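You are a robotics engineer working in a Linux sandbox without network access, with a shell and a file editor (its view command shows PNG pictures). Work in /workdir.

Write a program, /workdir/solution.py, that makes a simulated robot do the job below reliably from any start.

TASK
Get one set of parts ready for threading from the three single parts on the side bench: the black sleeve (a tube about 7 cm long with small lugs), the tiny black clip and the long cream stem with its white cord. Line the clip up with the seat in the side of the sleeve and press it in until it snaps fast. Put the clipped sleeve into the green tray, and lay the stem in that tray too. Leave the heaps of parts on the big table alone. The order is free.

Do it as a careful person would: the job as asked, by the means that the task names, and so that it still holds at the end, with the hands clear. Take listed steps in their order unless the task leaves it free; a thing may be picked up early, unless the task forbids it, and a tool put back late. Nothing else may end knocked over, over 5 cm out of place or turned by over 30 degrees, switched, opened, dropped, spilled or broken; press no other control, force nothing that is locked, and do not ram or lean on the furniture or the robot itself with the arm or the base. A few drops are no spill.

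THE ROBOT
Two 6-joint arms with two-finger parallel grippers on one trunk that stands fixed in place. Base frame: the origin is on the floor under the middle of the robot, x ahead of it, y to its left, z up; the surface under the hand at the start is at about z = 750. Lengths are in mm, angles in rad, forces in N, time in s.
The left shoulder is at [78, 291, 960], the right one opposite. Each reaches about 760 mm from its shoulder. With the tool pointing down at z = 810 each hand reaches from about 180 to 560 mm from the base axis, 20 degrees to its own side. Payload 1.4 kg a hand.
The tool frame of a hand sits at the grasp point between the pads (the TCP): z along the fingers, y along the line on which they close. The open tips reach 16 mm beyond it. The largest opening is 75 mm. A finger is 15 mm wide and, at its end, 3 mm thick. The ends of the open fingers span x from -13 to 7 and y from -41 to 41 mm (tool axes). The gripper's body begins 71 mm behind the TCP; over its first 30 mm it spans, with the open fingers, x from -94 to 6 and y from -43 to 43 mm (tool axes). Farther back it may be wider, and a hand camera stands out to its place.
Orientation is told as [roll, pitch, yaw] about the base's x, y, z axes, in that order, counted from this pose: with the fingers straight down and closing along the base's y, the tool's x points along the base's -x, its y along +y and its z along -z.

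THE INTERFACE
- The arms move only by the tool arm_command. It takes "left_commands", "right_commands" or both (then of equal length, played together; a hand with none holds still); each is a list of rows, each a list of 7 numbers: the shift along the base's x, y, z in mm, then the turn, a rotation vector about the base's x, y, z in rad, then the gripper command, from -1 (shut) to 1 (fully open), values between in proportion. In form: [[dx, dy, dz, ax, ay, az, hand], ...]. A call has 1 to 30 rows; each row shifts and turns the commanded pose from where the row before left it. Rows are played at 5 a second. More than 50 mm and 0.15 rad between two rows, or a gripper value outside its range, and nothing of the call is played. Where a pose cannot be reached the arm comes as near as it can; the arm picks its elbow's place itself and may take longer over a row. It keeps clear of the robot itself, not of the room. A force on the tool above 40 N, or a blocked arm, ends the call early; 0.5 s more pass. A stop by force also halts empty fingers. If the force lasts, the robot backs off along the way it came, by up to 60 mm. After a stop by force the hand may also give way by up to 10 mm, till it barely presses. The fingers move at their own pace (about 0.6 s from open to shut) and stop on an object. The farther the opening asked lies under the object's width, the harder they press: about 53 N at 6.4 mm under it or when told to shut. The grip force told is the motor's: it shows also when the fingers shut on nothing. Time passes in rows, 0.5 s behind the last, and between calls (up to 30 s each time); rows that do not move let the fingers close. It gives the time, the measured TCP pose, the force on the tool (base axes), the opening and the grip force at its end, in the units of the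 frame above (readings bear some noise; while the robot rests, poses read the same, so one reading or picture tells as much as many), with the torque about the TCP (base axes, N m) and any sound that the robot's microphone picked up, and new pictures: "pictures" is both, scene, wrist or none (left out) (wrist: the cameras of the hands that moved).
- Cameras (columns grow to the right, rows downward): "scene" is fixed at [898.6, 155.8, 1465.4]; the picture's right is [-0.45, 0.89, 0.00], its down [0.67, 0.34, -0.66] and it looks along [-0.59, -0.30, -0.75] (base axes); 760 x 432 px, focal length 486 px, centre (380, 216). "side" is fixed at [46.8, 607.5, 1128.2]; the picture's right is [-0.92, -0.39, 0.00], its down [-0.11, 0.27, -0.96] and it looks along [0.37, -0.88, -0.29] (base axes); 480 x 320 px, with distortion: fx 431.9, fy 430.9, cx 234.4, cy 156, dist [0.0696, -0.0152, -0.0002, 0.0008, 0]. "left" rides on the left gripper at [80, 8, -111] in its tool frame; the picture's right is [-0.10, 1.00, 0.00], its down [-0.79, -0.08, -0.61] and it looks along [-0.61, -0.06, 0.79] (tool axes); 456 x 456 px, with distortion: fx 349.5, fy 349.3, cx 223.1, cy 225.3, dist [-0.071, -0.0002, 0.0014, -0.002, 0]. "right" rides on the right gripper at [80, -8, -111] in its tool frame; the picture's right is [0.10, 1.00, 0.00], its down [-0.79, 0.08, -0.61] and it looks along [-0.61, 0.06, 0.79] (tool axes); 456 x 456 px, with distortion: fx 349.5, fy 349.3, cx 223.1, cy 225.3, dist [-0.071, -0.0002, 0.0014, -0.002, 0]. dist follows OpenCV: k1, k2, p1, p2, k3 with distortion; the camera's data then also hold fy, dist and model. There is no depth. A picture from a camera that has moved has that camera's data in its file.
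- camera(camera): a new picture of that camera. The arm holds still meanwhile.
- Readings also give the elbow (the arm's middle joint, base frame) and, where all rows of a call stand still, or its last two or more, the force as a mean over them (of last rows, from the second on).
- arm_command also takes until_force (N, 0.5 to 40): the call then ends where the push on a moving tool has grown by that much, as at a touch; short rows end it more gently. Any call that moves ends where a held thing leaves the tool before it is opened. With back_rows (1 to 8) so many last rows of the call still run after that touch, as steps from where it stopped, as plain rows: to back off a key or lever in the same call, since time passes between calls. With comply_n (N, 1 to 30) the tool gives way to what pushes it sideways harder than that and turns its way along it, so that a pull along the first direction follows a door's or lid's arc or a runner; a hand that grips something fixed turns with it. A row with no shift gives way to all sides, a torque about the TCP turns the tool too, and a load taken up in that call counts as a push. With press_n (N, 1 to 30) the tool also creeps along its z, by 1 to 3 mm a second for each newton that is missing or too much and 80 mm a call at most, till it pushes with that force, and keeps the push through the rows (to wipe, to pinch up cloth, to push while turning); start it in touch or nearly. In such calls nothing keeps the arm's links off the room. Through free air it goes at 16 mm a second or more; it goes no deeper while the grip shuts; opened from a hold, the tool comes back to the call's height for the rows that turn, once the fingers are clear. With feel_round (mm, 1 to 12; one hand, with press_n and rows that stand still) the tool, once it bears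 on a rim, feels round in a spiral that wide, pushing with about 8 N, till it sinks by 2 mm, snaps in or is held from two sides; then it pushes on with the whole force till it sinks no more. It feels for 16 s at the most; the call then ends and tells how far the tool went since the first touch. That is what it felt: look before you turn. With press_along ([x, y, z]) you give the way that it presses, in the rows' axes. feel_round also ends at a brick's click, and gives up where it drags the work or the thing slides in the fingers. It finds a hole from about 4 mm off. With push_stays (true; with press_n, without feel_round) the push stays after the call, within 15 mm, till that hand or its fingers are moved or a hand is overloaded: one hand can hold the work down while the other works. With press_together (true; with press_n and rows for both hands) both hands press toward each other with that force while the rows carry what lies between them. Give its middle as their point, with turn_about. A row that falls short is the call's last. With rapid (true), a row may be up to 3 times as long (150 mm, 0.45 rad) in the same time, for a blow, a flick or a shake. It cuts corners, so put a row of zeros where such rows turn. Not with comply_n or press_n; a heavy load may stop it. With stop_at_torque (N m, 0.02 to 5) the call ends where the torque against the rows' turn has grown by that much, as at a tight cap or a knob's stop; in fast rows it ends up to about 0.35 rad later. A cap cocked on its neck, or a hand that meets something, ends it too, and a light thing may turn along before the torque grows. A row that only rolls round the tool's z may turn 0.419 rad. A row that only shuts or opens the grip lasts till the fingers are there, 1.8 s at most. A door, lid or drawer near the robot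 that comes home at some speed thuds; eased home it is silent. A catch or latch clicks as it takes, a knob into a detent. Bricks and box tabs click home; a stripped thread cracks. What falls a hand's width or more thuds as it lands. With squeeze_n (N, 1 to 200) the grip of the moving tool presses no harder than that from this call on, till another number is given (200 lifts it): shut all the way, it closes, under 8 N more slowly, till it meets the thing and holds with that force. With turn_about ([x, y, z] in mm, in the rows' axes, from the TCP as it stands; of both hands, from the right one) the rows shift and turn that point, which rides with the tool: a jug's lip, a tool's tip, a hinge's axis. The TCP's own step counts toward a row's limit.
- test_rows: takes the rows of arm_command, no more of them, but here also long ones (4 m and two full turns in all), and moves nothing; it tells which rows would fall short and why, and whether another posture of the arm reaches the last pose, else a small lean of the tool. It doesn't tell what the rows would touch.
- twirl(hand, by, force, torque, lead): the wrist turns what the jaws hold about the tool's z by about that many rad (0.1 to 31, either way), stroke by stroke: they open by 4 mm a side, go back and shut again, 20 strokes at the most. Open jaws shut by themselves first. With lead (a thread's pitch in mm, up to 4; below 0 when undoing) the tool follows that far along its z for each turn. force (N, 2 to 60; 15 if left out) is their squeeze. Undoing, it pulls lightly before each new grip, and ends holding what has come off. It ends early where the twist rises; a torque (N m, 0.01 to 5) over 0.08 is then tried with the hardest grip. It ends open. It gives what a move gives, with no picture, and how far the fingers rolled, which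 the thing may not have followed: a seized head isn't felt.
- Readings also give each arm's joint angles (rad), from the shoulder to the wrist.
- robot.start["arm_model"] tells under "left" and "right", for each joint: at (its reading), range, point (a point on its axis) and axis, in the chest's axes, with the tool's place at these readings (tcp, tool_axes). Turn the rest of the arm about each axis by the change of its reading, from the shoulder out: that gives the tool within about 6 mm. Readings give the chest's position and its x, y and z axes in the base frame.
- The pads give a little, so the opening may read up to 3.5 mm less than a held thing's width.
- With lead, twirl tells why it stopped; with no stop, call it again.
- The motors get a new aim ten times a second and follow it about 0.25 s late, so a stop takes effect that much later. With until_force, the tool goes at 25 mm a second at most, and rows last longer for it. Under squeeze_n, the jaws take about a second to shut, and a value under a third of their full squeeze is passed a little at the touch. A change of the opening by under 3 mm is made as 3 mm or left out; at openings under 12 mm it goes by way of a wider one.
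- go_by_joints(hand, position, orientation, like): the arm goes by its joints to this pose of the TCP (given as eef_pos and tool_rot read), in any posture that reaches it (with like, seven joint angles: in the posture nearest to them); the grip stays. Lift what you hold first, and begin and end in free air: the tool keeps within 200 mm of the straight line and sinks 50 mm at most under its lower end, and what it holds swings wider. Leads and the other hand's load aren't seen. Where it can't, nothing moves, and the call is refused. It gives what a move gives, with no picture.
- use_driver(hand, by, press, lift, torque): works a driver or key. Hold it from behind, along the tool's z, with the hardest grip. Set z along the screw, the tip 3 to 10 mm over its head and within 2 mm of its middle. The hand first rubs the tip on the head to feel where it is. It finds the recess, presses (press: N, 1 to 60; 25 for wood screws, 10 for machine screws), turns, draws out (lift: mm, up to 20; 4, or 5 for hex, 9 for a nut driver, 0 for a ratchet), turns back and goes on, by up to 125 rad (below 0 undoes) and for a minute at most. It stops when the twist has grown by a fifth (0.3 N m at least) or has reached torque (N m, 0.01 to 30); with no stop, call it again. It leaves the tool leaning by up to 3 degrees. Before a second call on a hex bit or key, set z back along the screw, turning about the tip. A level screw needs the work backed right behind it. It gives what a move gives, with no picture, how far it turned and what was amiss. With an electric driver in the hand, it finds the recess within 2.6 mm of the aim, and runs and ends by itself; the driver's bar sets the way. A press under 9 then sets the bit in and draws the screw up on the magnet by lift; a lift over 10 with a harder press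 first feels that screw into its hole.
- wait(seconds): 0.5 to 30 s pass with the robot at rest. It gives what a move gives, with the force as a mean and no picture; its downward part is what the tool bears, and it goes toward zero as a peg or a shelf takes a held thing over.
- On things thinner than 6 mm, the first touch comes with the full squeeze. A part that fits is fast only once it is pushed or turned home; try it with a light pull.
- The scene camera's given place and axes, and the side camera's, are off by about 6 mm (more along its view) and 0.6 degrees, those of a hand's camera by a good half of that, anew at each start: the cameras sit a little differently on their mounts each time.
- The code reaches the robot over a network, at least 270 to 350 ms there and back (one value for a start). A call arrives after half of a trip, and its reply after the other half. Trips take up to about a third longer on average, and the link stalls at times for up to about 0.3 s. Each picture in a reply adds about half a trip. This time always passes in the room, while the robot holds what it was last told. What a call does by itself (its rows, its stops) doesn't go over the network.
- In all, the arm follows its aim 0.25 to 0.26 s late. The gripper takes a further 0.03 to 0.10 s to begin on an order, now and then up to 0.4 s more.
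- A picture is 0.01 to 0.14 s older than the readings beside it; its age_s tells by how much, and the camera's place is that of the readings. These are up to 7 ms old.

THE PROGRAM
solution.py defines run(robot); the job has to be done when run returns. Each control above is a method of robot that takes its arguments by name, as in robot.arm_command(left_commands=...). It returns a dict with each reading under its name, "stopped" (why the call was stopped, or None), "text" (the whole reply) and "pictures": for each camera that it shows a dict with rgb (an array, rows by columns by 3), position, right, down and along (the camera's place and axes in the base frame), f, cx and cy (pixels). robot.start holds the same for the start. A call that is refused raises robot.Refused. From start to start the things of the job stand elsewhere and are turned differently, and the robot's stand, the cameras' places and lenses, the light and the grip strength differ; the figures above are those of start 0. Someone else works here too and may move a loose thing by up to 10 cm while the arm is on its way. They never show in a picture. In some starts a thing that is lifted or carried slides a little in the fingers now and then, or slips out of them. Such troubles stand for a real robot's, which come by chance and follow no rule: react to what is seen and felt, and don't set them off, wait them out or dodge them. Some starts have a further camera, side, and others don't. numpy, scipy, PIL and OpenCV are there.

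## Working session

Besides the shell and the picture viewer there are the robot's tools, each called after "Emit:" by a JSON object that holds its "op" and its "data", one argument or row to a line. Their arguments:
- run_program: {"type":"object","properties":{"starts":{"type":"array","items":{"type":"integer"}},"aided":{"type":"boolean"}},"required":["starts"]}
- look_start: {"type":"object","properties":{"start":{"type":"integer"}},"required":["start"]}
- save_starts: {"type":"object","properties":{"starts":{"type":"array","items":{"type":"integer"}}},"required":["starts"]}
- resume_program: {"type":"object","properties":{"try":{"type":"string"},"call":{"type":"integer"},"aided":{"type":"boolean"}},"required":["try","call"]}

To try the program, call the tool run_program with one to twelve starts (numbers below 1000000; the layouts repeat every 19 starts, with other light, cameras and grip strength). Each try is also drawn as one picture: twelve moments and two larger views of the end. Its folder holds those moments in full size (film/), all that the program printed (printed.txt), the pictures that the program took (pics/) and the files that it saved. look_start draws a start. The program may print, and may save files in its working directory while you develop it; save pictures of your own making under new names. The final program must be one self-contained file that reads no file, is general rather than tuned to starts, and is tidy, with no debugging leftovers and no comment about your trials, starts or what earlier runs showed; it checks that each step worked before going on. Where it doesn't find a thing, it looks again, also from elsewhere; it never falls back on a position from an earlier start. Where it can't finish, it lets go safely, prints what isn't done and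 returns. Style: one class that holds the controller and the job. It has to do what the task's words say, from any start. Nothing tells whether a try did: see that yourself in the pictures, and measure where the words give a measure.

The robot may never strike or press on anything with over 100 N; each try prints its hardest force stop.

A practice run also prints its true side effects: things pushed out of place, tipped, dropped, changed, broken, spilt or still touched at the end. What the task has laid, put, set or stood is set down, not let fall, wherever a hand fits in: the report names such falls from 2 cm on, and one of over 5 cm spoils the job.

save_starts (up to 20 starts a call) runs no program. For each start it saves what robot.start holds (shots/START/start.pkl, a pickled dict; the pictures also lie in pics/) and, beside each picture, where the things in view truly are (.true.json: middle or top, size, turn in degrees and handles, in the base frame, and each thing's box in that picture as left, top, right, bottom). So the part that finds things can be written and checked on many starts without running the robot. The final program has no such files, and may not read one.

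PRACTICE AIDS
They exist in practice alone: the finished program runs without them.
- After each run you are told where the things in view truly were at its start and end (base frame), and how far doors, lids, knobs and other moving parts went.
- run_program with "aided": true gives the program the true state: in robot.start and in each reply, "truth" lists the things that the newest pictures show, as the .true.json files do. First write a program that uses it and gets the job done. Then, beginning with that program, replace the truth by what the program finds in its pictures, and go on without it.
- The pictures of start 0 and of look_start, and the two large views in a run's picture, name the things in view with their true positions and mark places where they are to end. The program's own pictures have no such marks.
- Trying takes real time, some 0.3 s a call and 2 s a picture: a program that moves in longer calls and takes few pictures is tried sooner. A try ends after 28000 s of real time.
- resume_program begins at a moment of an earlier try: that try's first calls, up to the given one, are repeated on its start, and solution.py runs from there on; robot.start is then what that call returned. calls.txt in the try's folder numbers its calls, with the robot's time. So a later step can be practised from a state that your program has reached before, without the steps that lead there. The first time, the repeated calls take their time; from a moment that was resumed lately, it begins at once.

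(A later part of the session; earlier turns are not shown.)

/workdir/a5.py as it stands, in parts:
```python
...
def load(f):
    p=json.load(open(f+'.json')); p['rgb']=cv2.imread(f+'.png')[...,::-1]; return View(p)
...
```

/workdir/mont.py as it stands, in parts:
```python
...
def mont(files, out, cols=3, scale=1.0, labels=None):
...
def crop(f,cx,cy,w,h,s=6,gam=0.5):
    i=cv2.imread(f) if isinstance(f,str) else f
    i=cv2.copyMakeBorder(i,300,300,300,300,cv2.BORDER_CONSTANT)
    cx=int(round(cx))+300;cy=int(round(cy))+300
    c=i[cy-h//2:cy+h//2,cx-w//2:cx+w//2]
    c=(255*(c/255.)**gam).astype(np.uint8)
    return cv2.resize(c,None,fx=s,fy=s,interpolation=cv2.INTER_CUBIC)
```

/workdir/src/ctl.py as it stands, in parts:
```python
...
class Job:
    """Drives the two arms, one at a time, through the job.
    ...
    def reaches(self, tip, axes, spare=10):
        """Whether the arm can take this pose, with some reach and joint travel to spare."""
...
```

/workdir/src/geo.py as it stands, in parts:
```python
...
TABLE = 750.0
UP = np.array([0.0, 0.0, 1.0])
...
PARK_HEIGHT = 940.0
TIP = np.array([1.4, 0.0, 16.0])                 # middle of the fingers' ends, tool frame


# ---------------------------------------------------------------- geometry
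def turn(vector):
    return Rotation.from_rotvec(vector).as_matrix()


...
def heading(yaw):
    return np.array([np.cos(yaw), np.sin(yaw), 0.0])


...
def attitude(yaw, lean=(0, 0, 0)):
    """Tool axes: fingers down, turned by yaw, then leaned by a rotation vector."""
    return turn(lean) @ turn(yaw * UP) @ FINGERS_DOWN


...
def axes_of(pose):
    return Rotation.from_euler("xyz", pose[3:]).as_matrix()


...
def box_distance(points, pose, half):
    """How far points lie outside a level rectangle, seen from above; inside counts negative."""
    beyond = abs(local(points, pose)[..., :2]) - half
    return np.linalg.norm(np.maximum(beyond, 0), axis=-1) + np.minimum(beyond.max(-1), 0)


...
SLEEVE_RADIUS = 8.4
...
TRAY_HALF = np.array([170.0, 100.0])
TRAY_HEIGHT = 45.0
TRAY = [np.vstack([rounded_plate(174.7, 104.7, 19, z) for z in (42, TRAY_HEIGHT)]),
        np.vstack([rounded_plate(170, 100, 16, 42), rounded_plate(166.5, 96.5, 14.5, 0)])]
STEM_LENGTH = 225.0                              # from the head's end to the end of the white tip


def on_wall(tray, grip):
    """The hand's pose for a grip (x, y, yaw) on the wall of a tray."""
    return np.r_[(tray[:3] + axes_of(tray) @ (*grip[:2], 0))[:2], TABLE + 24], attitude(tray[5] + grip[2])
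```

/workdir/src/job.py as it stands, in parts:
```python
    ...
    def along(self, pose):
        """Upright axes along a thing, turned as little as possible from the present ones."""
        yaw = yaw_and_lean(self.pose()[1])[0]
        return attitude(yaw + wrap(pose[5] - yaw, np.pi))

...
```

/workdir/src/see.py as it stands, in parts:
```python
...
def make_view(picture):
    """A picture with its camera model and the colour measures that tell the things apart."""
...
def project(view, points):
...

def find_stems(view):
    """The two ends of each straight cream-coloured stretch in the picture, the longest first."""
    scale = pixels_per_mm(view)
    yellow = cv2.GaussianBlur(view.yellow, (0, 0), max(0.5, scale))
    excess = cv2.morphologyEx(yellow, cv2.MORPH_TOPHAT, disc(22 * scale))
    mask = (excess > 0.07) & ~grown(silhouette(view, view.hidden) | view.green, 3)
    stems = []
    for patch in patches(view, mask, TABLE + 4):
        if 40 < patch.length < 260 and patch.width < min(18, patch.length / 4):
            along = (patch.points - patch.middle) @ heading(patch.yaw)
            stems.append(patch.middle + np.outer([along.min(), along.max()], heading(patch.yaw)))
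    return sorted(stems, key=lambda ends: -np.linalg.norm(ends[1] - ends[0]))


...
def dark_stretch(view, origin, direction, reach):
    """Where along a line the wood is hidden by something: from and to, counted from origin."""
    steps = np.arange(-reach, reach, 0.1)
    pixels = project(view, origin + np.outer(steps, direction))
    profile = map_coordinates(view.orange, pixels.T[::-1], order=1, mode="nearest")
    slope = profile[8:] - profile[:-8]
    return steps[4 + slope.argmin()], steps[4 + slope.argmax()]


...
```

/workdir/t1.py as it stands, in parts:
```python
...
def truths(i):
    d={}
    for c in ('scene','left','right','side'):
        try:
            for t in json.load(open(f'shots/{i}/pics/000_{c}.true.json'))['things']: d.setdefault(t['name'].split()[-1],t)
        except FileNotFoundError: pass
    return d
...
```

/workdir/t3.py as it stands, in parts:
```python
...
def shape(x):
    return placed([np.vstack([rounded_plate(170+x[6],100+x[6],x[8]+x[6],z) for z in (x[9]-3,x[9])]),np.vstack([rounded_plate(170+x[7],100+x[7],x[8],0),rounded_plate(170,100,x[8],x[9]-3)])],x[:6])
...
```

Emit:
{"op": "run_program", "data": {
  "starts": [0,7,9],
  "aided": true
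}}

```text
start 0: the program ran to its end; ended at 237 s after 144 calls; force stops 0; side effects: none; picture: runs/032_start0/film.png
truly, at the start (base frame, mm): spare black sleeve middle [294.0, -32.0, 758.0], turned -39.0 degrees; green tray middle [575.0, -173.0, 776.0], turned 2.0 degrees; spare stem middle [439.0, -74.0, 754.0], turned 10.0 degrees; loose clip middle [330.0, 70.0, 752.0], turned 180.0 degrees; stem's tied cord middle [339.0, -191.0, 752.0]
truly, at the end (base frame, mm): spare black sleeve middle [292.0, -29.0, 758.0], turned -31.0 degrees; green tray middle [581.0, -166.0, 776.0], turned 2.0 degrees; spare stem middle [439.0, -73.0, 754.0], turned 10.0 degrees; loose clip middle [293.0, -30.0, 767.0], turned 146.0 degrees; stem's tied cord middle [340.0, -191.0, 752.0]
truly, parts that move: white tip turns from 0 (shut) to 90 (open) degrees: -1.2 at the start, -1.2 to -0.2 on the way, -0.8 at the end
r search tray [ 575.6 -164.   756.8] 91.80
[56] r search sleeve [286.7 -30.3 758.4] 142.21
[57] r search clip [323.7  70.7 752.5] -179.98
[64] l hand [[ 0.44  0.58  5.69] [-0.49 -0.74  7.75] [ 0.71  1.02  4.9 ]] [-0.11  0.34  6.11] [-1.69 -0.14 -4.79] 0.95
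[66] l recognise sleeve [299.9 -32.6 762.5] [  0.5   0.  321.2] 2.06
[68] l recognise clip [336.4  70.3 752.5] [  0.    0.  176.4] 2.48
[72] l recognise clip [334.6  72.  752.5] [  0.    0.  179.9] 2.67
[79] l table 755.39
[82] l pick [-4.9  1.7 -0.1] [-0.3 -0.5 -3.7]
[85] l track clip [329.9  70.9 757.9] [  0.    0.  177.6] 1.18
[85] l pick [-0.  -0.2 -0.7] [-0.2 -0.5 -0.7]
[88] l pick [-1.8  0.3  1.3] [-0.  -0.1 -3. ]
[91] l pick [-1.  -0.4  0.2] [-0.  -0.2  2.3]
[95] l in hand -5.20 6.10 2.30 6.3 | true [-38.5 100.   19. ] dy217 t0,0 S294,-32
[98] l recognise sleeve [299.8 -33.2 762.8] [  0.4   0.  321.3] 2.03
[101] l seat False [ 3.2  2.  12.4] 12.39 [-0.2  0.1  0.6] 1.40 -1.00 | true [ 7.5  3.5 20. ] dy179 t1,0 S294,-32
[104] l seat False [ 0.7 -1.7  6.1] 6.09 [0.2 0.2 0.6] 1.50 -1.00 | true [ 4.8 -1.2 14. ] dy179 t1,0 S294,-32
[107] l seat False [ 0.9 -0.9  4.6] 4.55 [0.1 0.3 0.6] 1.90 -1.00 | true [ 5.   0.2 12. ] dy179 t1,0 S294,-32
[110] l seat True [ 3.2 -0.3  0.4] 3.10 [0.3 0.3 0.3] 3.00 -1.00 | true [ 5.8  0.8 10. ] dy179 t1,0 S294,-32
[113] l seat True [-1.5 -0.6  0.4] 2.15 [0.  0.2 5.2] 4.00 -1.00 | true [ 1.4 -0.3 10. ] dy174 t0,0 S295,-31
[116] l seat True [ 3.6 -1.3  0.4] 2.53 [ 0.   0.  -0.1] 3.60 -1.00 | true [ 6.4 -0.4 10. ] dy180 t0,0 S293,-29
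[119] l seat True [2.7 2.  0.4] 2.28 [-0.1  0.3 -0.5] 2.80 -1.00 | true [ 4.7  2.  11. ] dy180 t0,0 S292,-29
[122] l seat True [ 2.7 -0.2  0.4] 2.60 [ 0.2  0.5 -0.6] 4.60 -1.00 | true [ 5.  -0.2 10. ] dy180 t1,0 S292,-29
[125] l seat True [-0.8 -0.2  0.4] 1.55 [0.1 0.2 3.5] 2.40 -1.00 | true [ 2.7 -0.7 10. ] dy177 t0,0 S292,-28
[129] l after open | true [ 2.7 -0.7 10. ] dy177 t0,0 S292,-28
[132] l seat False [ 6.  -2.8 23.7] 23.65 [1.6 1.7 0.4] 2.80 -1.00 | true [ 2.7 -0.7 10. ] dy177 t0,0 S292,-28
[135] l seat False [-1.   0.3  4.6] 4.57 [ 0.2 -0.   0.3] 0.70 -1.00 | true [ 2.7 -0.7 10. ] dy177 t0,0 S292,-28
[138] l seat True [0.1 0.2 0.4] 1.12 [ 0.  -0.2  0.1] 3.50 -1.00 | true [ 2.7 -0.7 10. ] dy177 t1,0 S292,-28
[139] l push 6 [-0.3  0.  -0.8] [-0.8  0.6  9.2]
[140] l push 9 [-0.3  0.  -1.2] [ 0.1  0.7 10.9]
  [141] heard: snap
[141] l push 12 [-0.2  0.9 -2.3] [-0.1  1.1 15.3]
[144] l after press | true [ 1.4 -0.3  9. ] dy177 t0,0 S292,-29

start 7: the program ran to its end; ended at 44 s after 25 calls; force stops 0; side effects: finished tray was pushed out of place; picture: runs/032_start7/film.png
truly, at the start (base frame, mm): spare black sleeve middle [367.0, -20.0, 758.0], turned -142.0 degrees; green tray middle [623.0, 125.0, 776.0], turned 92.0 degrees; spare stem middle [524.0, -11.0, 754.0], turned 100.0 degrees; loose clip middle [380.0, -120.0, 752.0], turned -90.0 degrees; stem's tied cord middle [641.0, -111.0, 752.0]
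truly, at the end (base frame, mm): spare black sleeve middle [367.0, -20.0, 758.0], turned -142.0 degrees; green tray middle [626.0, 246.0, 772.0], turned 91.0 degrees; spare stem middle [525.0, -11.0, 755.0], turned 100.0 degrees; white tip middle [504.0, 102.0, 753.0], turned to -1.2 degrees (shut 0.0, open 90.0); loose clip middle [380.0, -120.0, 752.0], turned -90.0 degrees; stem's tied cord middle [642.0, -111.0, 752.0]
truly, parts that move: white tip turns from 0 (shut) to 90 (open) degrees: -1.2 at the start, -1.2 to -1.2 on the way, -1.2 at the end
[3] r search tray [620.1 115.7 754.2] 1.49
[5] l tray (np.float64(-168.5), 0, 4.71238898038469) [ -0.2 -11.9   0.3   0.    0.   -0. ] 0.92
[10] l tray gap 2.8
[24] r search tray [627.6 235.1 750.5] 0.83
tray:[626 246 772] y91 t0 stem:[525 -11 755] y100 t90
  [25] left hand out of reach, approached as far as the arm can: row 14 (row 14: joint 6 at its end (1 is at the shoulder); short by 18.0 mm and 0.087 rad)
Traceback (most recent call last):
  File "solution.py", line 970, in run
    for k in (-50,40): j.hover(c+k*heading(y),attitude(y))
                       ~~~~~~~^^^^^^^^^^^^^^^^^^^^^^^^^^^^
  File "solution.py", line 739, in hover
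    self.travel(above, axes)
    ~~~~~~~~~~~^^^^^^^^^^^^^
  File "solution.py", line 557, in travel
    self.move(tip, axes, step=35, tolerance=tolerance)
    ~~~~~~~~~^^^^^^^^^^^^^^^^^^^^^^^^^^^^^^^^^^^^^^^^^
  File "solution.py", line 543, in move
    self.play(self.line(self.arm.aim, self.aim_for(tip, axes, self.arm.lead), step))
    ~~~~~~~~~^^^^^^^^^^^^^^^^^^^^^^^^^^^^^^^^^^^^^^^^^^^^^^^^^^^^^^^^^^^^^^^^^^^^^^^
  File "solution.py", line 519, in play
    raise Setback(f"the {arm.name} arm stopped: {self.state['stopped'] or 'out of reach'}")
<run_path>.Setback: the left arm stopped: out of reach

start 9: the program ran to its end; ended at 92 s after 58 calls; force stops 0; side effects: none; picture: runs/032_start9/film.png
truly, at the start (base frame, mm): spare black sleeve middle [288.0, -89.0, 758.0], turned -64.0 degrees; green tray middle [575.0, -223.0, 776.0], turned 2.0 degrees; spare stem middle [439.0, -124.0, 754.0], turned 10.0 degrees; loose clip middle [330.0, 20.0, 752.0], turned 180.0 degrees; stem's tied cord middle [339.0, -241.0, 752.0]
truly, at the end (base frame, mm): spare black sleeve middle [288.0, -89.0, 758.0], turned -64.0 degrees; green tray middle [581.0, -222.0, 776.0], turned 1.0 degrees; spare stem middle [440.0, -123.0, 754.0], turned 10.0 degrees; stem's tied cord middle [340.0, -241.0, 752.0]
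truly, parts that move: white tip turns from 0 (shut) to 90 (open) degrees: -1.2 at the start, -1.2 to -1.2 on the way, -1.2 at the end
[3] r search tray [ 571.6 -223.2  758.1] 91.69
[5] r tray (np.int64(0), np.float64(98.5), 0) [  0.7 -33.4   1.1   0.    0.   -0. ] 0.94
[11] r tray gap 2.7
[23] r search tray [ 572.5 -321.6  752.1] 91.86
tray:[ 577 -322  772] y2 t0 stem:[ 439 -124  755] y10 t90
[31] r tray (np.int64(0), np.float64(98.5), 0) [  2.1 -28.1  -0.    0.    0.   -0. ] 0.95
[36] r tray gap 2.7
[49] r search tray [ 577.  -221.6  757.9] 91.37
tray:[ 581 -222  776] y1 t1 stem:[ 440 -123  754] y10 t90
[50] r search tray [ 577.  -221.5  757.9] 91.36
[51] r search sleeve [282.2 -86.3 758.4] 116.11
[52] r search clip [325.1  23.8 752.5] 170.04
  [58] left hand out of reach, approached as far as the arm can: row 2 (row 2: joint 4 at its end (1 is at the shoulder); short by 5.0 mm and 0.0 rad)
Traceback (most recent call last):
  File "solution.py", line 973, in run
    j.snap_clip()
    ~~~~~~~~~~~^^
  File "solution.py", line 862, in snap_clip
    sleeve, clip = self.locate("sleeve", sleeve), self.locate("clip", clip)
                   ~~~~~~~~~~~^^^^^^^^^^^^^^^^^^
  File "solution.py", line 750, in locate
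    self.measure_hand()
    ~~~~~~~~~~~~~~~~~^^
  File "solution.py", line 622, in measure_hand
    self.move(tip + shift, axes)
    ~~~~~~~~~^^^^^^^^^^^^^^^^^^^
  File "solution.py", line 543, in move
    self.play(self.line(self.arm.aim, self.aim_for(tip, axes, self.arm.lead), step))
    ~~~~~~~~~^^^^^^^^^^^^^^^^^^^^^^^^^^^^^^^^^^^^^^^^^^^^^^^^^^^^^^^^^^^^^^^^^^^^^^^
  File "solution.py", line 519, in play
    raise Setback(f"the {arm.name} arm stopped: {self.state['stopped'] or 'out of reach'}")
<run_path>.Setback: the left arm stopped: out of reach
```

```bash
cd /workdir && cat runs/032_start0/printed.txt | head -20; ls runs/032_start0/pics | grep png | head -20; ls runs/032_start9/pics | grep png; cat mont.py
```

```text
[3] r search tray [ 569.9 -171.5  756.2] 91.62
[6] r tray (np.int64(0), np.float64(98.5), 0) [ 3.8 -6.5  0.1  0.   0.  -0.1] 0.97
[14] r tray gap 2.7
[26] r search tray [ 573.6 -276.1  750.3] 91.22
tray:[ 580 -274  772] y1 t0 stem:[439 -74 755] y10 t90
[36] r tray (np.int64(0), np.float64(98.5), 0) [ 4.9 -8.5  0.3  0.   0.  -0. ] 0.95
[41] r tray gap 2.7
[54] r search tray [ 575.5 -164.   756.8] 91.80
tray:[ 581 -166  776] y2 t1 stem:[439 -73 754] y10 t90
[55] r search tray [ 575.6 -164.   756.8] 91.80
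[56] r search sleeve [286.7 -30.3 758.4] 142.21
[57] r search clip [323.7  70.7 752.5] -179.98
[64] l hand [[ 0.44  0.58  5.69] [-0.49 -0.74  7.75] [ 0.71  1.02  4.9 ]] [-0.11  0.34  6.11] [-1.69 -0.14 -4.79] 0.95
[66] l recognise sleeve [299.9 -32.6 762.5] [  0.5   0.  321.2] 2.06
[68] l recognise clip [336.4  70.3 752.5] [  0.    0.  176.4] 2.48
[72] l recognise clip [334.6  72.  752.5] [  0.    0.  179.9] 2.67
[79] l table 755.39
[82] l pick [-4.9  1.7 -0.1] [-0.3 -0.5 -3.7]
[85] l track clip [329.9  70.9 757.9] [  0.    0.  177.6] 1.18
[85] l pick [-0.  -0.2 -0.7] [-0.2 -0.5 -0.7]
000_left.png
000_right.png
000_scene.png
000_side.png
003_scene.png
007_right.png
032_scene.png
037_right.png
039_right.png
045_right.png
068_scene.png
069_scene.png
070_scene.png
071_scene.png
073_left.png
074_left.png
077_left.png
079_left.png
081_left.png
084_left.png
000_left.png
000_right.png
000_scene.png
000_side.png
003_scene.png
005_right.png
029_scene.png
033_right.png
035_right.png
039_right.png
062_scene.png
063_scene.png
064_scene.png
065_scene.png
067_left.png
068_left.png
071_left.png
import cv2, numpy as np, sys
def mont(files, out, cols=3, scale=1.0, labels=None):
    ims=[cv2.imread(f) if isinstance(f,str) else f for f in files]
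    ims=[cv2.resize(i,None,fx=scale,fy=scale,interpolation=cv2.INTER_CUBIC if scale>1 else cv2.INTER_AREA) for i in ims]
    h=max(i.shape[0] for i in ims); w=max(i.shape[1] for i in ims)
    rows=(len(ims)+cols-1)//cols
    M=np.zeros((rows*h,cols*w,3),np.uint8)
    for k,i in enumerate(ims):
        i=i.copy()
        if labels: cv2.putText(i,str(labels[k]),(3,14),0,0.5,(0,255,255),1)
        M[(k//cols)*h:(k//cols)*h+i.shape[0],(k%cols)*w:(k%cols)*w+i.shape[1]]=i
    cv2.imwrite(out,M)
def crop(f,cx,cy,w,h,s=6,gam=0.5):
    i=cv2.imread(f) if isinstance(f,str) else f
    i=cv2.copyMakeBorder(i,300,300,300,300,cv2.BORDER_CONSTANT)
    cx=int(round(cx))+300;cy=int(round(cy))+300
    c=i[cy-h//2:cy+h//2,cx-w//2:cx+w//2]
    c=(255*(c/255.)**gam).astype(np.uint8)
    return cv2.resize(c,None,fx=s,fy=s,interpolation=cv2.INTER_CUBIC)
```

```bash
cd /workdir && python3 -c "
from mont import *
mont(['runs/032_start0/pics/037_right.png','runs/032_start0/pics/039_right.png','runs/032_start9/pics/033_right.png','runs/032_start9/pics/035_right.png'],'v/a.png',2,1.0)
mont(['runs/032_start0/pics/032_scene.png'],'v/b.png',1,1.5)
"; ls runs/032_start7/pics | grep png; cat runs/032_start0/pics/037_right*.json | head -80 | tr -d ' \n' | head -c 1500
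```

```text
000_left.png
000_right.png
000_scene.png
000_side.png
003_scene.png
005_left.png
030_scene.png
{"position":[328.2,-100.3,962.1],"right":[-0.2596,0.9657,0.0038],"down":[0.7629,0.2028,0.6139],"along":[0.5921,0.1623,-0.7894],"f":349.5,"cx":223.1,"cy":225.3,"fy":349.3,"dist":[-0.071,-0.0002,0.0014,-0.002,0],"model":"radial","age_s":0.03}
```

View /workdir/v/a.png

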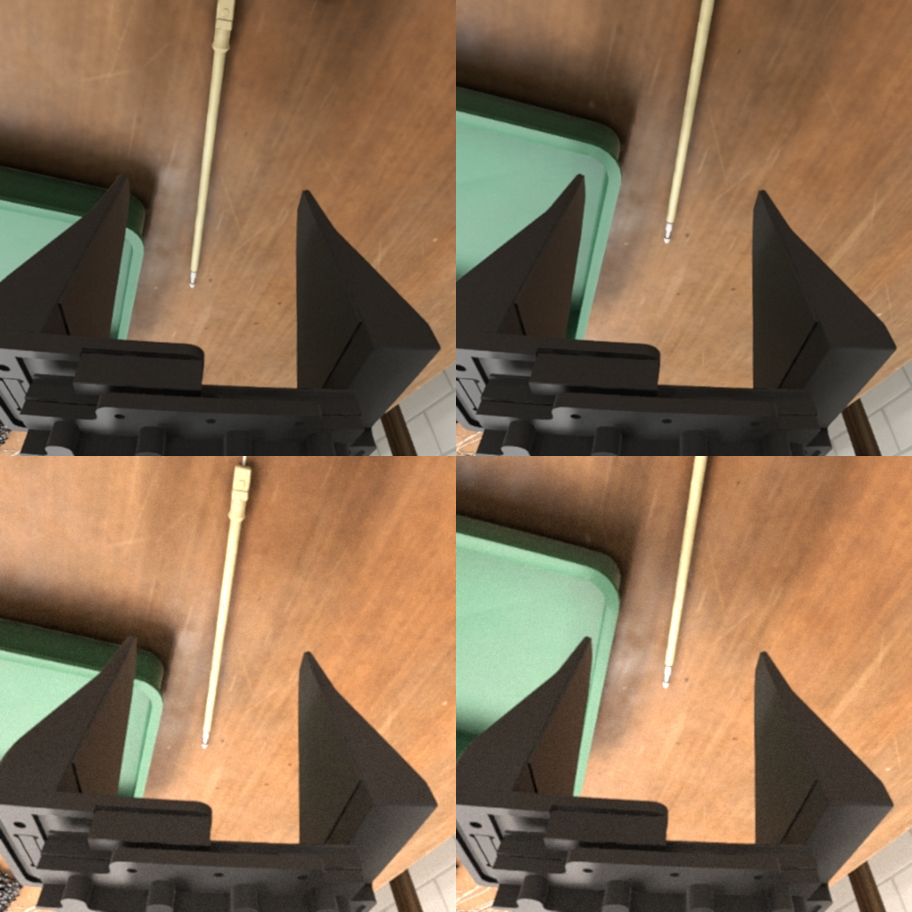

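View /workdir/v/b.png

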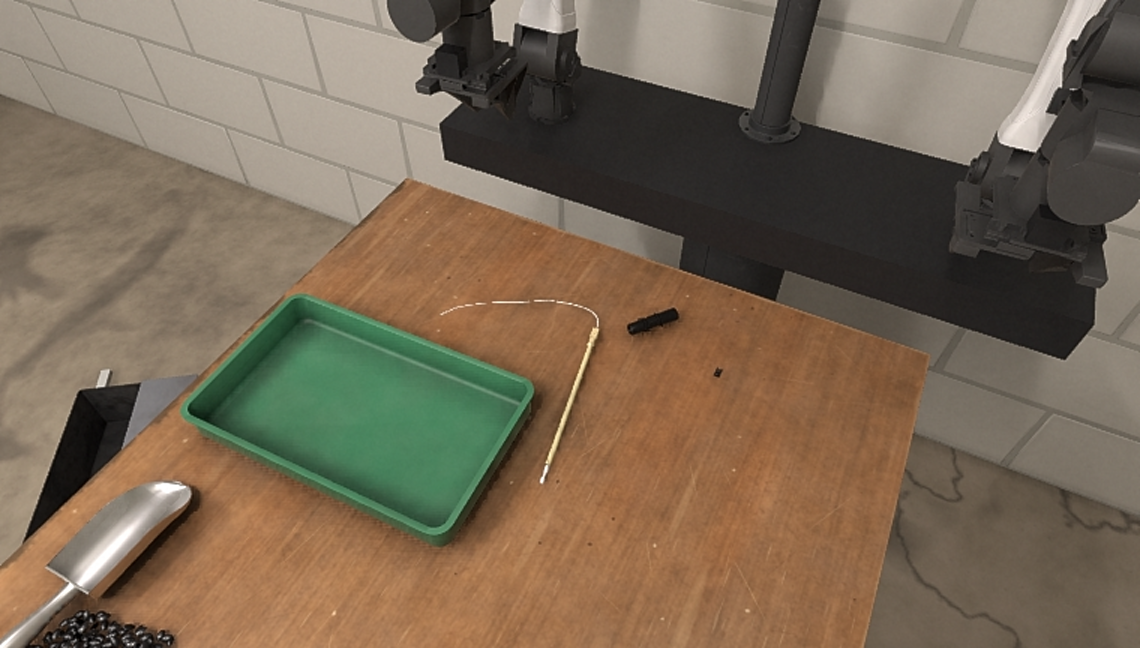

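```bash
cd /workdir && cat t4.py; python3 t4.py; cat t1.py
```

```text
import json
from t1 import *
for i in range(19):
    T=truths(i)
    s=pickle.load(open(f'shots/{i}/start.pkl','rb'))
    f=lambda n:(f"{n} {T[n]['centre'][0]:.0f},{T[n]['centre'][1]:.0f} y{T[n].get('yaw',0):.0f}" if n in T else n+' -')
    print(i,f('clip'),'|',f('sleeve'),'|',f('stem'),'|',f('tray'),'| cord',np.array(T['cord']['corners'])[[0,1,2],:2].astype(int).tolist(),[k for k in T if k not in('clip','sleeve','stem','tray','cord')], list(s['pictures']))
0 clip 330,70 y180 | sleeve 294,-32 y-39 | stem 439,-74 y10 | tray 575,-173 y2 | cord [[339, -92], [311, -109], [402, -289]] [] ['scene', 'right', 'left', 'side']
1 clip 280,70 y180 | sleeve 269,5 y11 | stem 389,-74 y10 | tray 525,-173 y2 | cord [[289, -92], [261, -109], [352, -289]] [] ['scene', 'right', 'left', 'side']
2 clip 280,120 y180 | sleeve 418,144 y-70 | stem 389,-24 y10 | tray 525,-123 y2 | cord [[289, -42], [261, -59], [352, -239]] [] ['scene', 'right', 'left', 'side']
3 clip 280,120 y180 | sleeve 334,154 y30 | stem 389,-24 y10 | tray 525,-123 y2 | cord [[289, -42], [261, -59], [352, -239]] [] ['scene', 'right', 'left', 'side']
4 clip 330,120 y180 | sleeve 432,133 y14 | stem 439,-24 y10 | tray 575,-123 y2 | cord [[339, -42], [311, -59], [402, -239]] [] ['scene', 'right', 'left', 'side']
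5 clip 280,70 y180 | sleeve 394,142 y-62 | stem 389,-74 y10 | tray 525,-173 y2 | cord [[289, -92], [261, -109], [352, -289]] [] ['scene', 'right', 'left', 'side']
6 clip 280,70 y180 | sleeve 256,-53 y83 | stem 383,-76 y7 | tray 520,-176 y3 | cord [[282, -88], [167, -206], [200, -209]] [] ['scene', 'right', 'left', 'side']
7 clip 380,-120 y-90 | sleeve 367,-20 y-142 | stem 524,-11 y100 | tray 623,125 y92 | cord [[542, -111], [559, -139], [739, -48]] [] ['scene', 'right', 'left', 'side']
8 clip 330,170 y180 | sleeve 400,204 y168 | stem 439,26 y10 | tray 575,-73 y2 | cord [[339, 8], [311, -9], [402, -189]] [] ['scene', 'right', 'left', 'side']
9 clip 330,20 y180 | sleeve 288,-89 y-64 | stem 439,-124 y10 | tray 575,-223 y2 | cord [[339, -142], [311, -159], [402, -339]] [] ['scene', 'right', 'left', 'side']
10 clip 280,70 y180 | sleeve 265,-5 y52 | stem 389,-74 y10 | tray 525,-173 y2 | cord [[289, -92], [261, -109], [352, -289]] [] ['scene', 'right', 'left', 'side']
11 clip 380,-120 y-90 | sleeve 382,-16 y28 | stem 524,-11 y100 | tray 623,126 y92 | cord [[542, -111], [559, -139], [739, -48]] [] ['scene', 'right', 'left', 'side']
12 clip 330,170 y180 | sleeve 420,150 y7 | stem 439,26 y10 | tray 575,-73 y2 | cord [[339, 8], [311, -9], [402, -189]] [] ['scene', 'right', 'left', 'side']
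13 clip 280,70 y180 | sleeve 384,51 y-85 | stem 389,-74 y10 | tray 525,-173 y2 | cord [[289, -92], [261, -109], [352, -289]] [] ['scene', 'right', 'left', 'side']
14 clip 280,70 y180 | sleeve 332,80 y-102 | stem 389,-74 y10 | tray 525,-173 y2 | cord [[289, -92], [261, -109], [352, -289]] [] ['scene', 'right', 'left', 'side']
15 clip 280,120 y180 | sleeve 439,100 y50 | stem 389,-24 y10 | tray 525,-123 y2 | cord [[289, -42], [261, -59], [352, -239]] [] ['scene', 'right', 'left', 'side']
16 clip 380,-120 y-90 | sleeve 365,0 y-71 | stem 524,-11 y100 | tray 623,125 y92 | cord [[542, -111], [559, -139], [739, -48]] [] ['scene', 'right', 'left', 'side']
17 clip 380,-120 y-90 | sleeve 316,-96 y17 | stem 524,-11 y100 | tray 623,125 y92 | cord [[542, -111], [559, -139], [739, -48]] [] ['scene', 'right', 'left', 'side']
18 clip 280,70 y180 | sleeve 427,92 y-139 | stem 389,-74 y10 | tray 525,-173 y2 | cord [[289, -92], [261, -109], [352, -289]] [] ['scene', 'right', 'left', 'side']
import pickle,json,sys,time
exec(open('src/geo.py').read()+open('src/see.py').read())
np.set_printoptions(linewidth=220,suppress=True,precision=0)
def truths(i):
    d={}
    for c in ('scene','left','right','side'):
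        try:
            for t in json.load(open(f'shots/{i}/pics/000_{c}.true.json'))['things']: d.setdefault(t['name'].split()[-1],t)
        except FileNotFoundError: pass
    return d
if __name__=='__main__':
  for i in map(int,sys.argv[2:]):
    s=pickle.load(open(f'shots/{i}/start.pkl','rb')); T=truths(i)
    for c in sys.argv[1].split(','):
        t0=time.time(); v=make_view(s['pictures'][c])
        if c!='scene':
            p=np.array(s[c+'_eef_pos']); R=Rotation.from_euler('xyz',s[c+'_tool_rot']).as_matrix()@FINGERS_DOWN
            v.hidden=[f@R.T+p for f in fingertips(75)+finger_roots(75)]
        b=find_black_parts(v); st=find_stems(v); tr=(find_trays(v)+[None])[0]
        out=f'{i} {c} {time.time()-t0:.1f}s'
        for n in b: out+=f' {n} '+' '.join(str(p[:2]-T[n]['centre'][:2]) for p in b[n][:3])
        head=np.array(T['stem']['centre'])-101*heading(np.radians(T['stem']['yaw']))
        out+=' stem '+' '.join(f"{min(((e-head)[:2] for e in s_),key=np.linalg.norm)} L{np.linalg.norm(s_[1]-s_[0]):.0f} y{np.degrees(wrap(np.arctan2(*(s_[1]-s_[0])[1::-1])-np.radians(T['stem']['yaw']),np.pi)):.0f}" for s_ in st[:3])
        if tr is not None: out+=f" tray {tr[:3]-np.r_[T['tray']['centre'][:2],750]} {np.degrees(wrap(tr[5]-np.radians(T['tray']['yaw']+90),np.pi)):.1f}"
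        print(out)
```

```bash
cd /workdir && python3 -c "
from mont import *
a=crop('runs/032_start9/pics/033_right.png',240,50,70,110,6,1.0)
b=crop('runs/032_start9/pics/035_right.png',213,205,70,110,6,1.0)
mont([a,b],'v/a.png',2,1.0)
"
```

```text
(no output)
```

View /workdir/v/a.png

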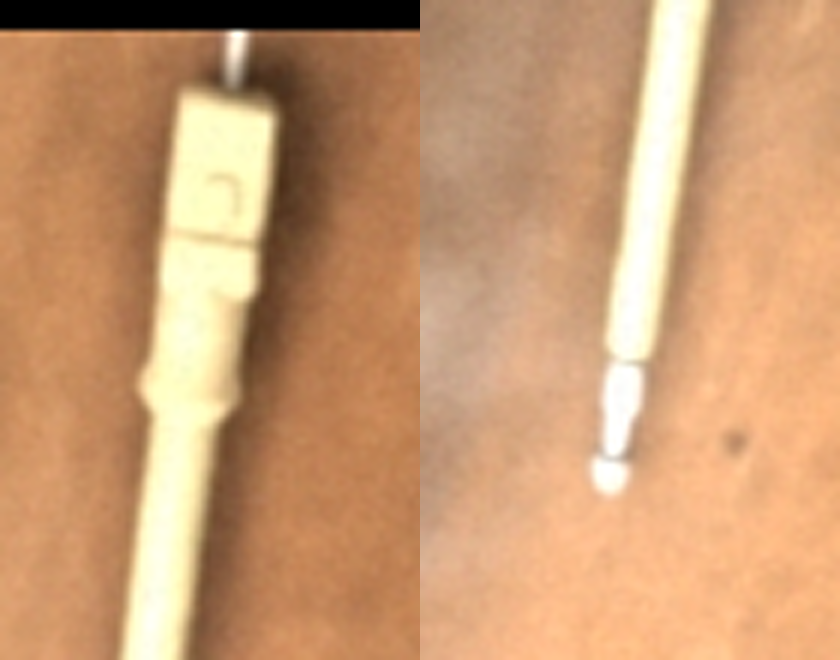

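```bash
cd /workdir && cat > t9.py <<'E'
import pickle,json,sys,time,glob
exec(open('src/geo.py').read()+open('src/see.py').read()+open('src/ctl.py').read()+open('src/job.py').read())
np.set_printoptions(linewidth=220,suppress=True,precision=2)
def job(i):
    return Job(SimpleNamespace(start=pickle.load(open(f'shots/{i}/start.pkl','rb'))))
def loadview(f):
    d=json.load(open(f.replace('.png','.json'))); d['rgb']=cv2.imread(f)[:,:,::-1]; return make_view(d)
if __name__=='__main__':
    j=job(0)
    for a in j.arms:
        print(a.name); print(np.c_[a.pivots,a.hinges,a.zero,a.limits]); print(a.tcp, (a.pivots-a.tcp)@a.tool)
    t=time.time()
    for k in range(20): j.reaches(np.array([800,0,760.]),attitude(0))
    print((time.time()-t)/20)
    for z in (752,835,900,950,980):
        print(z,[max(r for r in range(200,700,5) if r==200 or j.reaches(np.array([60+r,-300,z]),attitude(y),0)) for y in (0,0.8,1.57)])
E
python3 t9.py
```

```text
left
[[  59.9   299.9   919.1     0.      0.     -1.      0.46   -2.58    3.02]
 [  77.8   291.    960.      0.44    0.9     0.      0.51   -1.54    2.06]
 [ 192.4   234.4  1191.      0.44    0.9     0.      1.41    0.03    3.05]
 [ 417.3   123.4  1164.2     0.44    0.9     0.      1.22   -1.54    1.54]
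 [ 452.8   105.9  1090.2     0.9    -0.44    0.      1.56    0.03    3.11]
 [ 417.3   123.1  1054.9     0.      0.01    1.      0.45   -2.06    2.06]]
[373.1 122.3 924. ] [[ 314.14  175.94    4.22]
 [ 296.28  166.83  -36.65]
 [ 181.86  109.09 -267.46]
 [ -43.69   -0.49 -240.29]
 [ -79.44  -17.23 -166.24]
 [ -43.92    0.04 -131.  ]]
right
[[  59.9  -300.1   919.1     0.      0.      1.      0.31   -2.58    3.02]
 [  78.9  -294.    960.     -0.3     0.95    0.      0.27   -1.54    2.06]
 [ 146.7  -272.3  1214.2    -0.3     0.95    0.      1.57    0.03    3.05]
 [ 386.8  -195.6  1206.5    -0.3     0.95    0.      1.3    -1.54    1.54]
 [ 424.5  -183.5  1132.5    -0.95   -0.3    -0.      1.56    0.03    3.11]
 [ 386.8  -195.4  1097.2    -0.      0.01   -1.      0.31   -2.06    2.06]]
[ 342.7 -194.6  966.3] [[ 282.74 -105.77   46.93]
 [ 263.79  -99.44    6.04]
 [ 196.3   -76.26 -248.11]
 [ -43.81    0.39 -240.25]
 [ -81.6    12.06 -166.23]
 [ -43.94   -0.04 -130.96]]
0.0039057493209838866
752 [485, 500, 530]
835 [470, 480, 510]
900 [435, 445, 475]
950 [385, 395, 430]
980 [335, 350, 380]
```

```bash
cd /workdir && mkdir -p old && cp -r src old/src_032 && python3 - <<'E'
import re
g=open('src/geo.py').read()
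i=g.index('STEM_LENGTH = 225.0')
g=g[:i]+'''STEM_LENGTH = 225.0                              # from the head's end to the end of the white tip

# A grip is [x, y, z, lean, yaw] in the axes of the thing; grips and resting places carry a cost.
LEANS = (0.0, 0.17, -0.17, 0.35, -0.35)
FLIPS = (0.0, np.pi)
TRAY_GRIPS = ([(1.5 * abs(x) + 400 * abs(lean), np.array([x, side * 98.5, 24, lean, flip]))
               for x in range(-90, 91, 15) for side in (-1, 1) for lean in LEANS for flip in FLIPS]
              + [(150 + 1.5 * abs(y), np.array([side * 168.5, y, 24, 0, np.pi / 2 + flip]))
                 for y in (-30, 0, 30) for side in (-1, 1) for flip in FLIPS])
STEM_GRIPS = [(0.2 * abs(x - 80) + 300 * abs(lean), np.array([x, 0, -3, lean, flip]))
              for x in range(50, 171, 20) for lean in LEANS for flip in FLIPS]
SLEEVE_GRIPS = [(500 * abs(lean), np.array([-23 - 3.4 * np.cos(flip), 0, -6, lean, flip]))
                for lean in LEANS for flip in FLIPS]


def in_hand(pose, grip):
    """The hand's pose for a grip on a thing."""
    axes = axes_of(pose)
    return pose[:3] + axes @ grip[:3], axes @ turn(grip[4] * UP) @ attitude(0, (0, -grip[3], 0))


def in_tray(tray, x, y, z, roll, yaw):
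    return np.r_[tray[:3] + axes_of(tray) @ (x, y, z + TRAY_FLOOR), roll, 0, tray[5] + yaw]


def stem_rests(tray):
    """Poses for the stem along the tray, with room for the cord in front of its head."""
    return [(0.3 * abs(y) + 300 * abs(roll), in_tray(tray, -100 * np.cos(flip), y, STEM_RADIUS, roll, flip))
            for y in (-55, -30, 0, 30, 55) for flip in FLIPS for roll in LEANS]


def sleeve_rests(tray):
    """Poses for the sleeve on the tray's floor."""
    rests = [(300 * abs(roll), in_tray(tray, x, y, SLEEVE_RADIUS, roll, yaw))
             for x in range(-130, 131, 26) for y in range(-60, 61, 20)
             for yaw in np.arange(8) * np.pi / 4 for roll in LEANS]
    return [(cost, rest) for cost, rest in rests
            if box_distance(stretch(rest, -36, 36), tray, TRAY_HALF).max() < -35]


def stretch(pose, start, end):
    """Points along the x axis of a thing."""
    return pose[:3] + np.outer(np.linspace(start, end, 15), heading(pose[5]))


def stem_pose(ends):
    """The stem's pose: at the end of its head, with x along the shaft."""
    dx, dy, _ = ends[1] - ends[0]
    return np.r_[ends[0, :2], TABLE + STEM_RADIUS, 0, 0, np.arctan2(dy, dx)]
'''
g=g.replace("STEM_LENGTH = 225.0 ","STEM_RADIUS = 3.5\nSTEM_LENGTH = 225.0 ").replace("TRAY_HEIGHT = 45.0\n","TRAY_HEIGHT = 45.0\nTRAY_FLOOR = 2.5\n")
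g=g.replace('''TIP = np.array([1.4, 0.0, 16.0])                 # middle of the fingers' ends, tool frame
''','''TIP = np.array([1.4, 0.0, 16.0])                 # middle of the fingers' ends, tool frame
WRIST = np.array([-44.0, 0.0, -240.0])           # end of the forearm, tool frame
''')
open('src/geo.py','w').write(g)

s=open('src/see.py').read()
s=s.replace('''def find_stems(view):
    """The two ends of each straight cream-coloured stretch in the picture, the longest first."""''','''def sample(view, image, points):
    """The image's values where the picture shows these points."""
    pixels = project(view, points.reshape(-1, 3))
    return map_coordinates(image.astype(np.float32), pixels.T[::-1], order=1, mode="nearest").reshape(points.shape[:-1])


def breadth(view, ends):
    """A measure of how broad a bright stretch is near the first of its two ends."""
    pose = stem_pose(ends)
    across = np.outer(np.linspace(-12, 12, 49), heading(pose[5] + np.pi / 2))
    profile = sample(view, view.rgb[..., 1], stretch(pose, 3, 25)[:, None] + across).mean(0)
    return np.maximum(profile - max(profile[:3].mean(), profile[-3:].mean()), 0).sum()


def find_stems(view):
    """The ends of each straight cream-coloured stretch, the broader end first; the longest first."""''')
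s=s.replace('''            stems.append(patch.middle + np.outer([along.min(), along.max()], heading(patch.yaw)))
''','''            ends = patch.middle + np.outer([along.min(), along.max()], heading(patch.yaw))
            stems.append(max((ends, ends[::-1]), key=lambda either: breadth(view, either)))
''')
s=s.replace('''    pixels = project(view, origin + np.outer(steps, direction))
    profile = map_coordinates(view.orange, pixels.T[::-1], order=1, mode="nearest")
''','''    profile = sample(view, view.orange, origin + np.outer(steps, direction))
''')
open('src/see.py','w').write(s)
E
cat > t10.py <<'E'
from t9 import *
from t1 import truths
np.set_printoptions(precision=0)
def show(tag,v,T):
    head=np.array(T['stem']['centre'])-101*heading(np.radians(T['stem']['yaw']))
    print(tag,[f"{(e[0]-head)[:2]} L{np.linalg.norm(e[1]-e[0]):.0f} r{breadth(v,e)/breadth(v,e[::-1]):.2f}" for e in find_stems(v)])
for i in range(19):
    s=pickle.load(open(f'shots/{i}/start.pkl','rb')); show(i,make_view(s['pictures']['scene']),truths(i))
for i,fs in ((0,['032_scene','037_right','039_right']),(9,['029_scene','033_right','035_right']),(7,['030_scene'])):
    for f in fs: show(f,loadview(f'runs/032_start{i}/pics/{f}.png'),truths(i))
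E
python3 t10.py
```

```text
0 ['[-12.  -2.] L94 r1.55']
1 ['[ -1. -10.] L98 r1.41']
2 ['[ -5. -14.] L99 r1.62']
3 ['[-14. -10.] L79 r1.51', '[-653. -405.] L68 r27.33']
4 ['[7. 1.] L90 r1.41']
5 ['[ -6. -11.] L89 r1.58']
6 ['[-4.  6.] L94 r1.50']
7 ['[ -5. -12.] L111 r1.65', '[-666.  862.] L47 r1.22', '[-539.  862.] L45 r11.53', '[-427.  864.] L43 r8.51', '[-805.  862.] L39 r2.25']
8 ['[  2. -17.] L120 r1.42', '[-226. -989.] L96 r104.69']
9 ['[-9.  4.] L106 r1.89']
10 ['[-0. -2.] L76 r1.35']
11 ['[1. 0.] L107 r1.56', '[-955.  879.] L47 r1.06']
12 ['[6. 4.] L98 r1.58']
13 ['[-15.   5.] L97 r1.55']
14 ['[1. 6.] L96 r1.46']
15 ['[1. 9.] L77 r1.35']
16 []
17 ['[-14.  -2.] L123 r2.55', '[-447.  601.] L76 r2.70']
18 ['[7. 4.] L95 r1.49']
032_scene ['[-12.  -1.] L207 r1.42']
037_right ['[ 2. -2.] L198 r1.53', '[529. 459.] L61 r1.04']
039_right ['[604. 504.] L192 r1.24', '[53.  6.] L148 r1.14']
029_scene ['[-11.   3.] L208 r1.84']
033_right ['[3. 5.] L200 r2.24', '[496. 441.] L59 r1.04']
035_right ['[70. 16.] L135 r1.65', '[ 698. -124.] L70 r84.85']
030_scene ['[ -5. -12.] L203 r1.25', '[-774.  859.] L152 r1.32']
```

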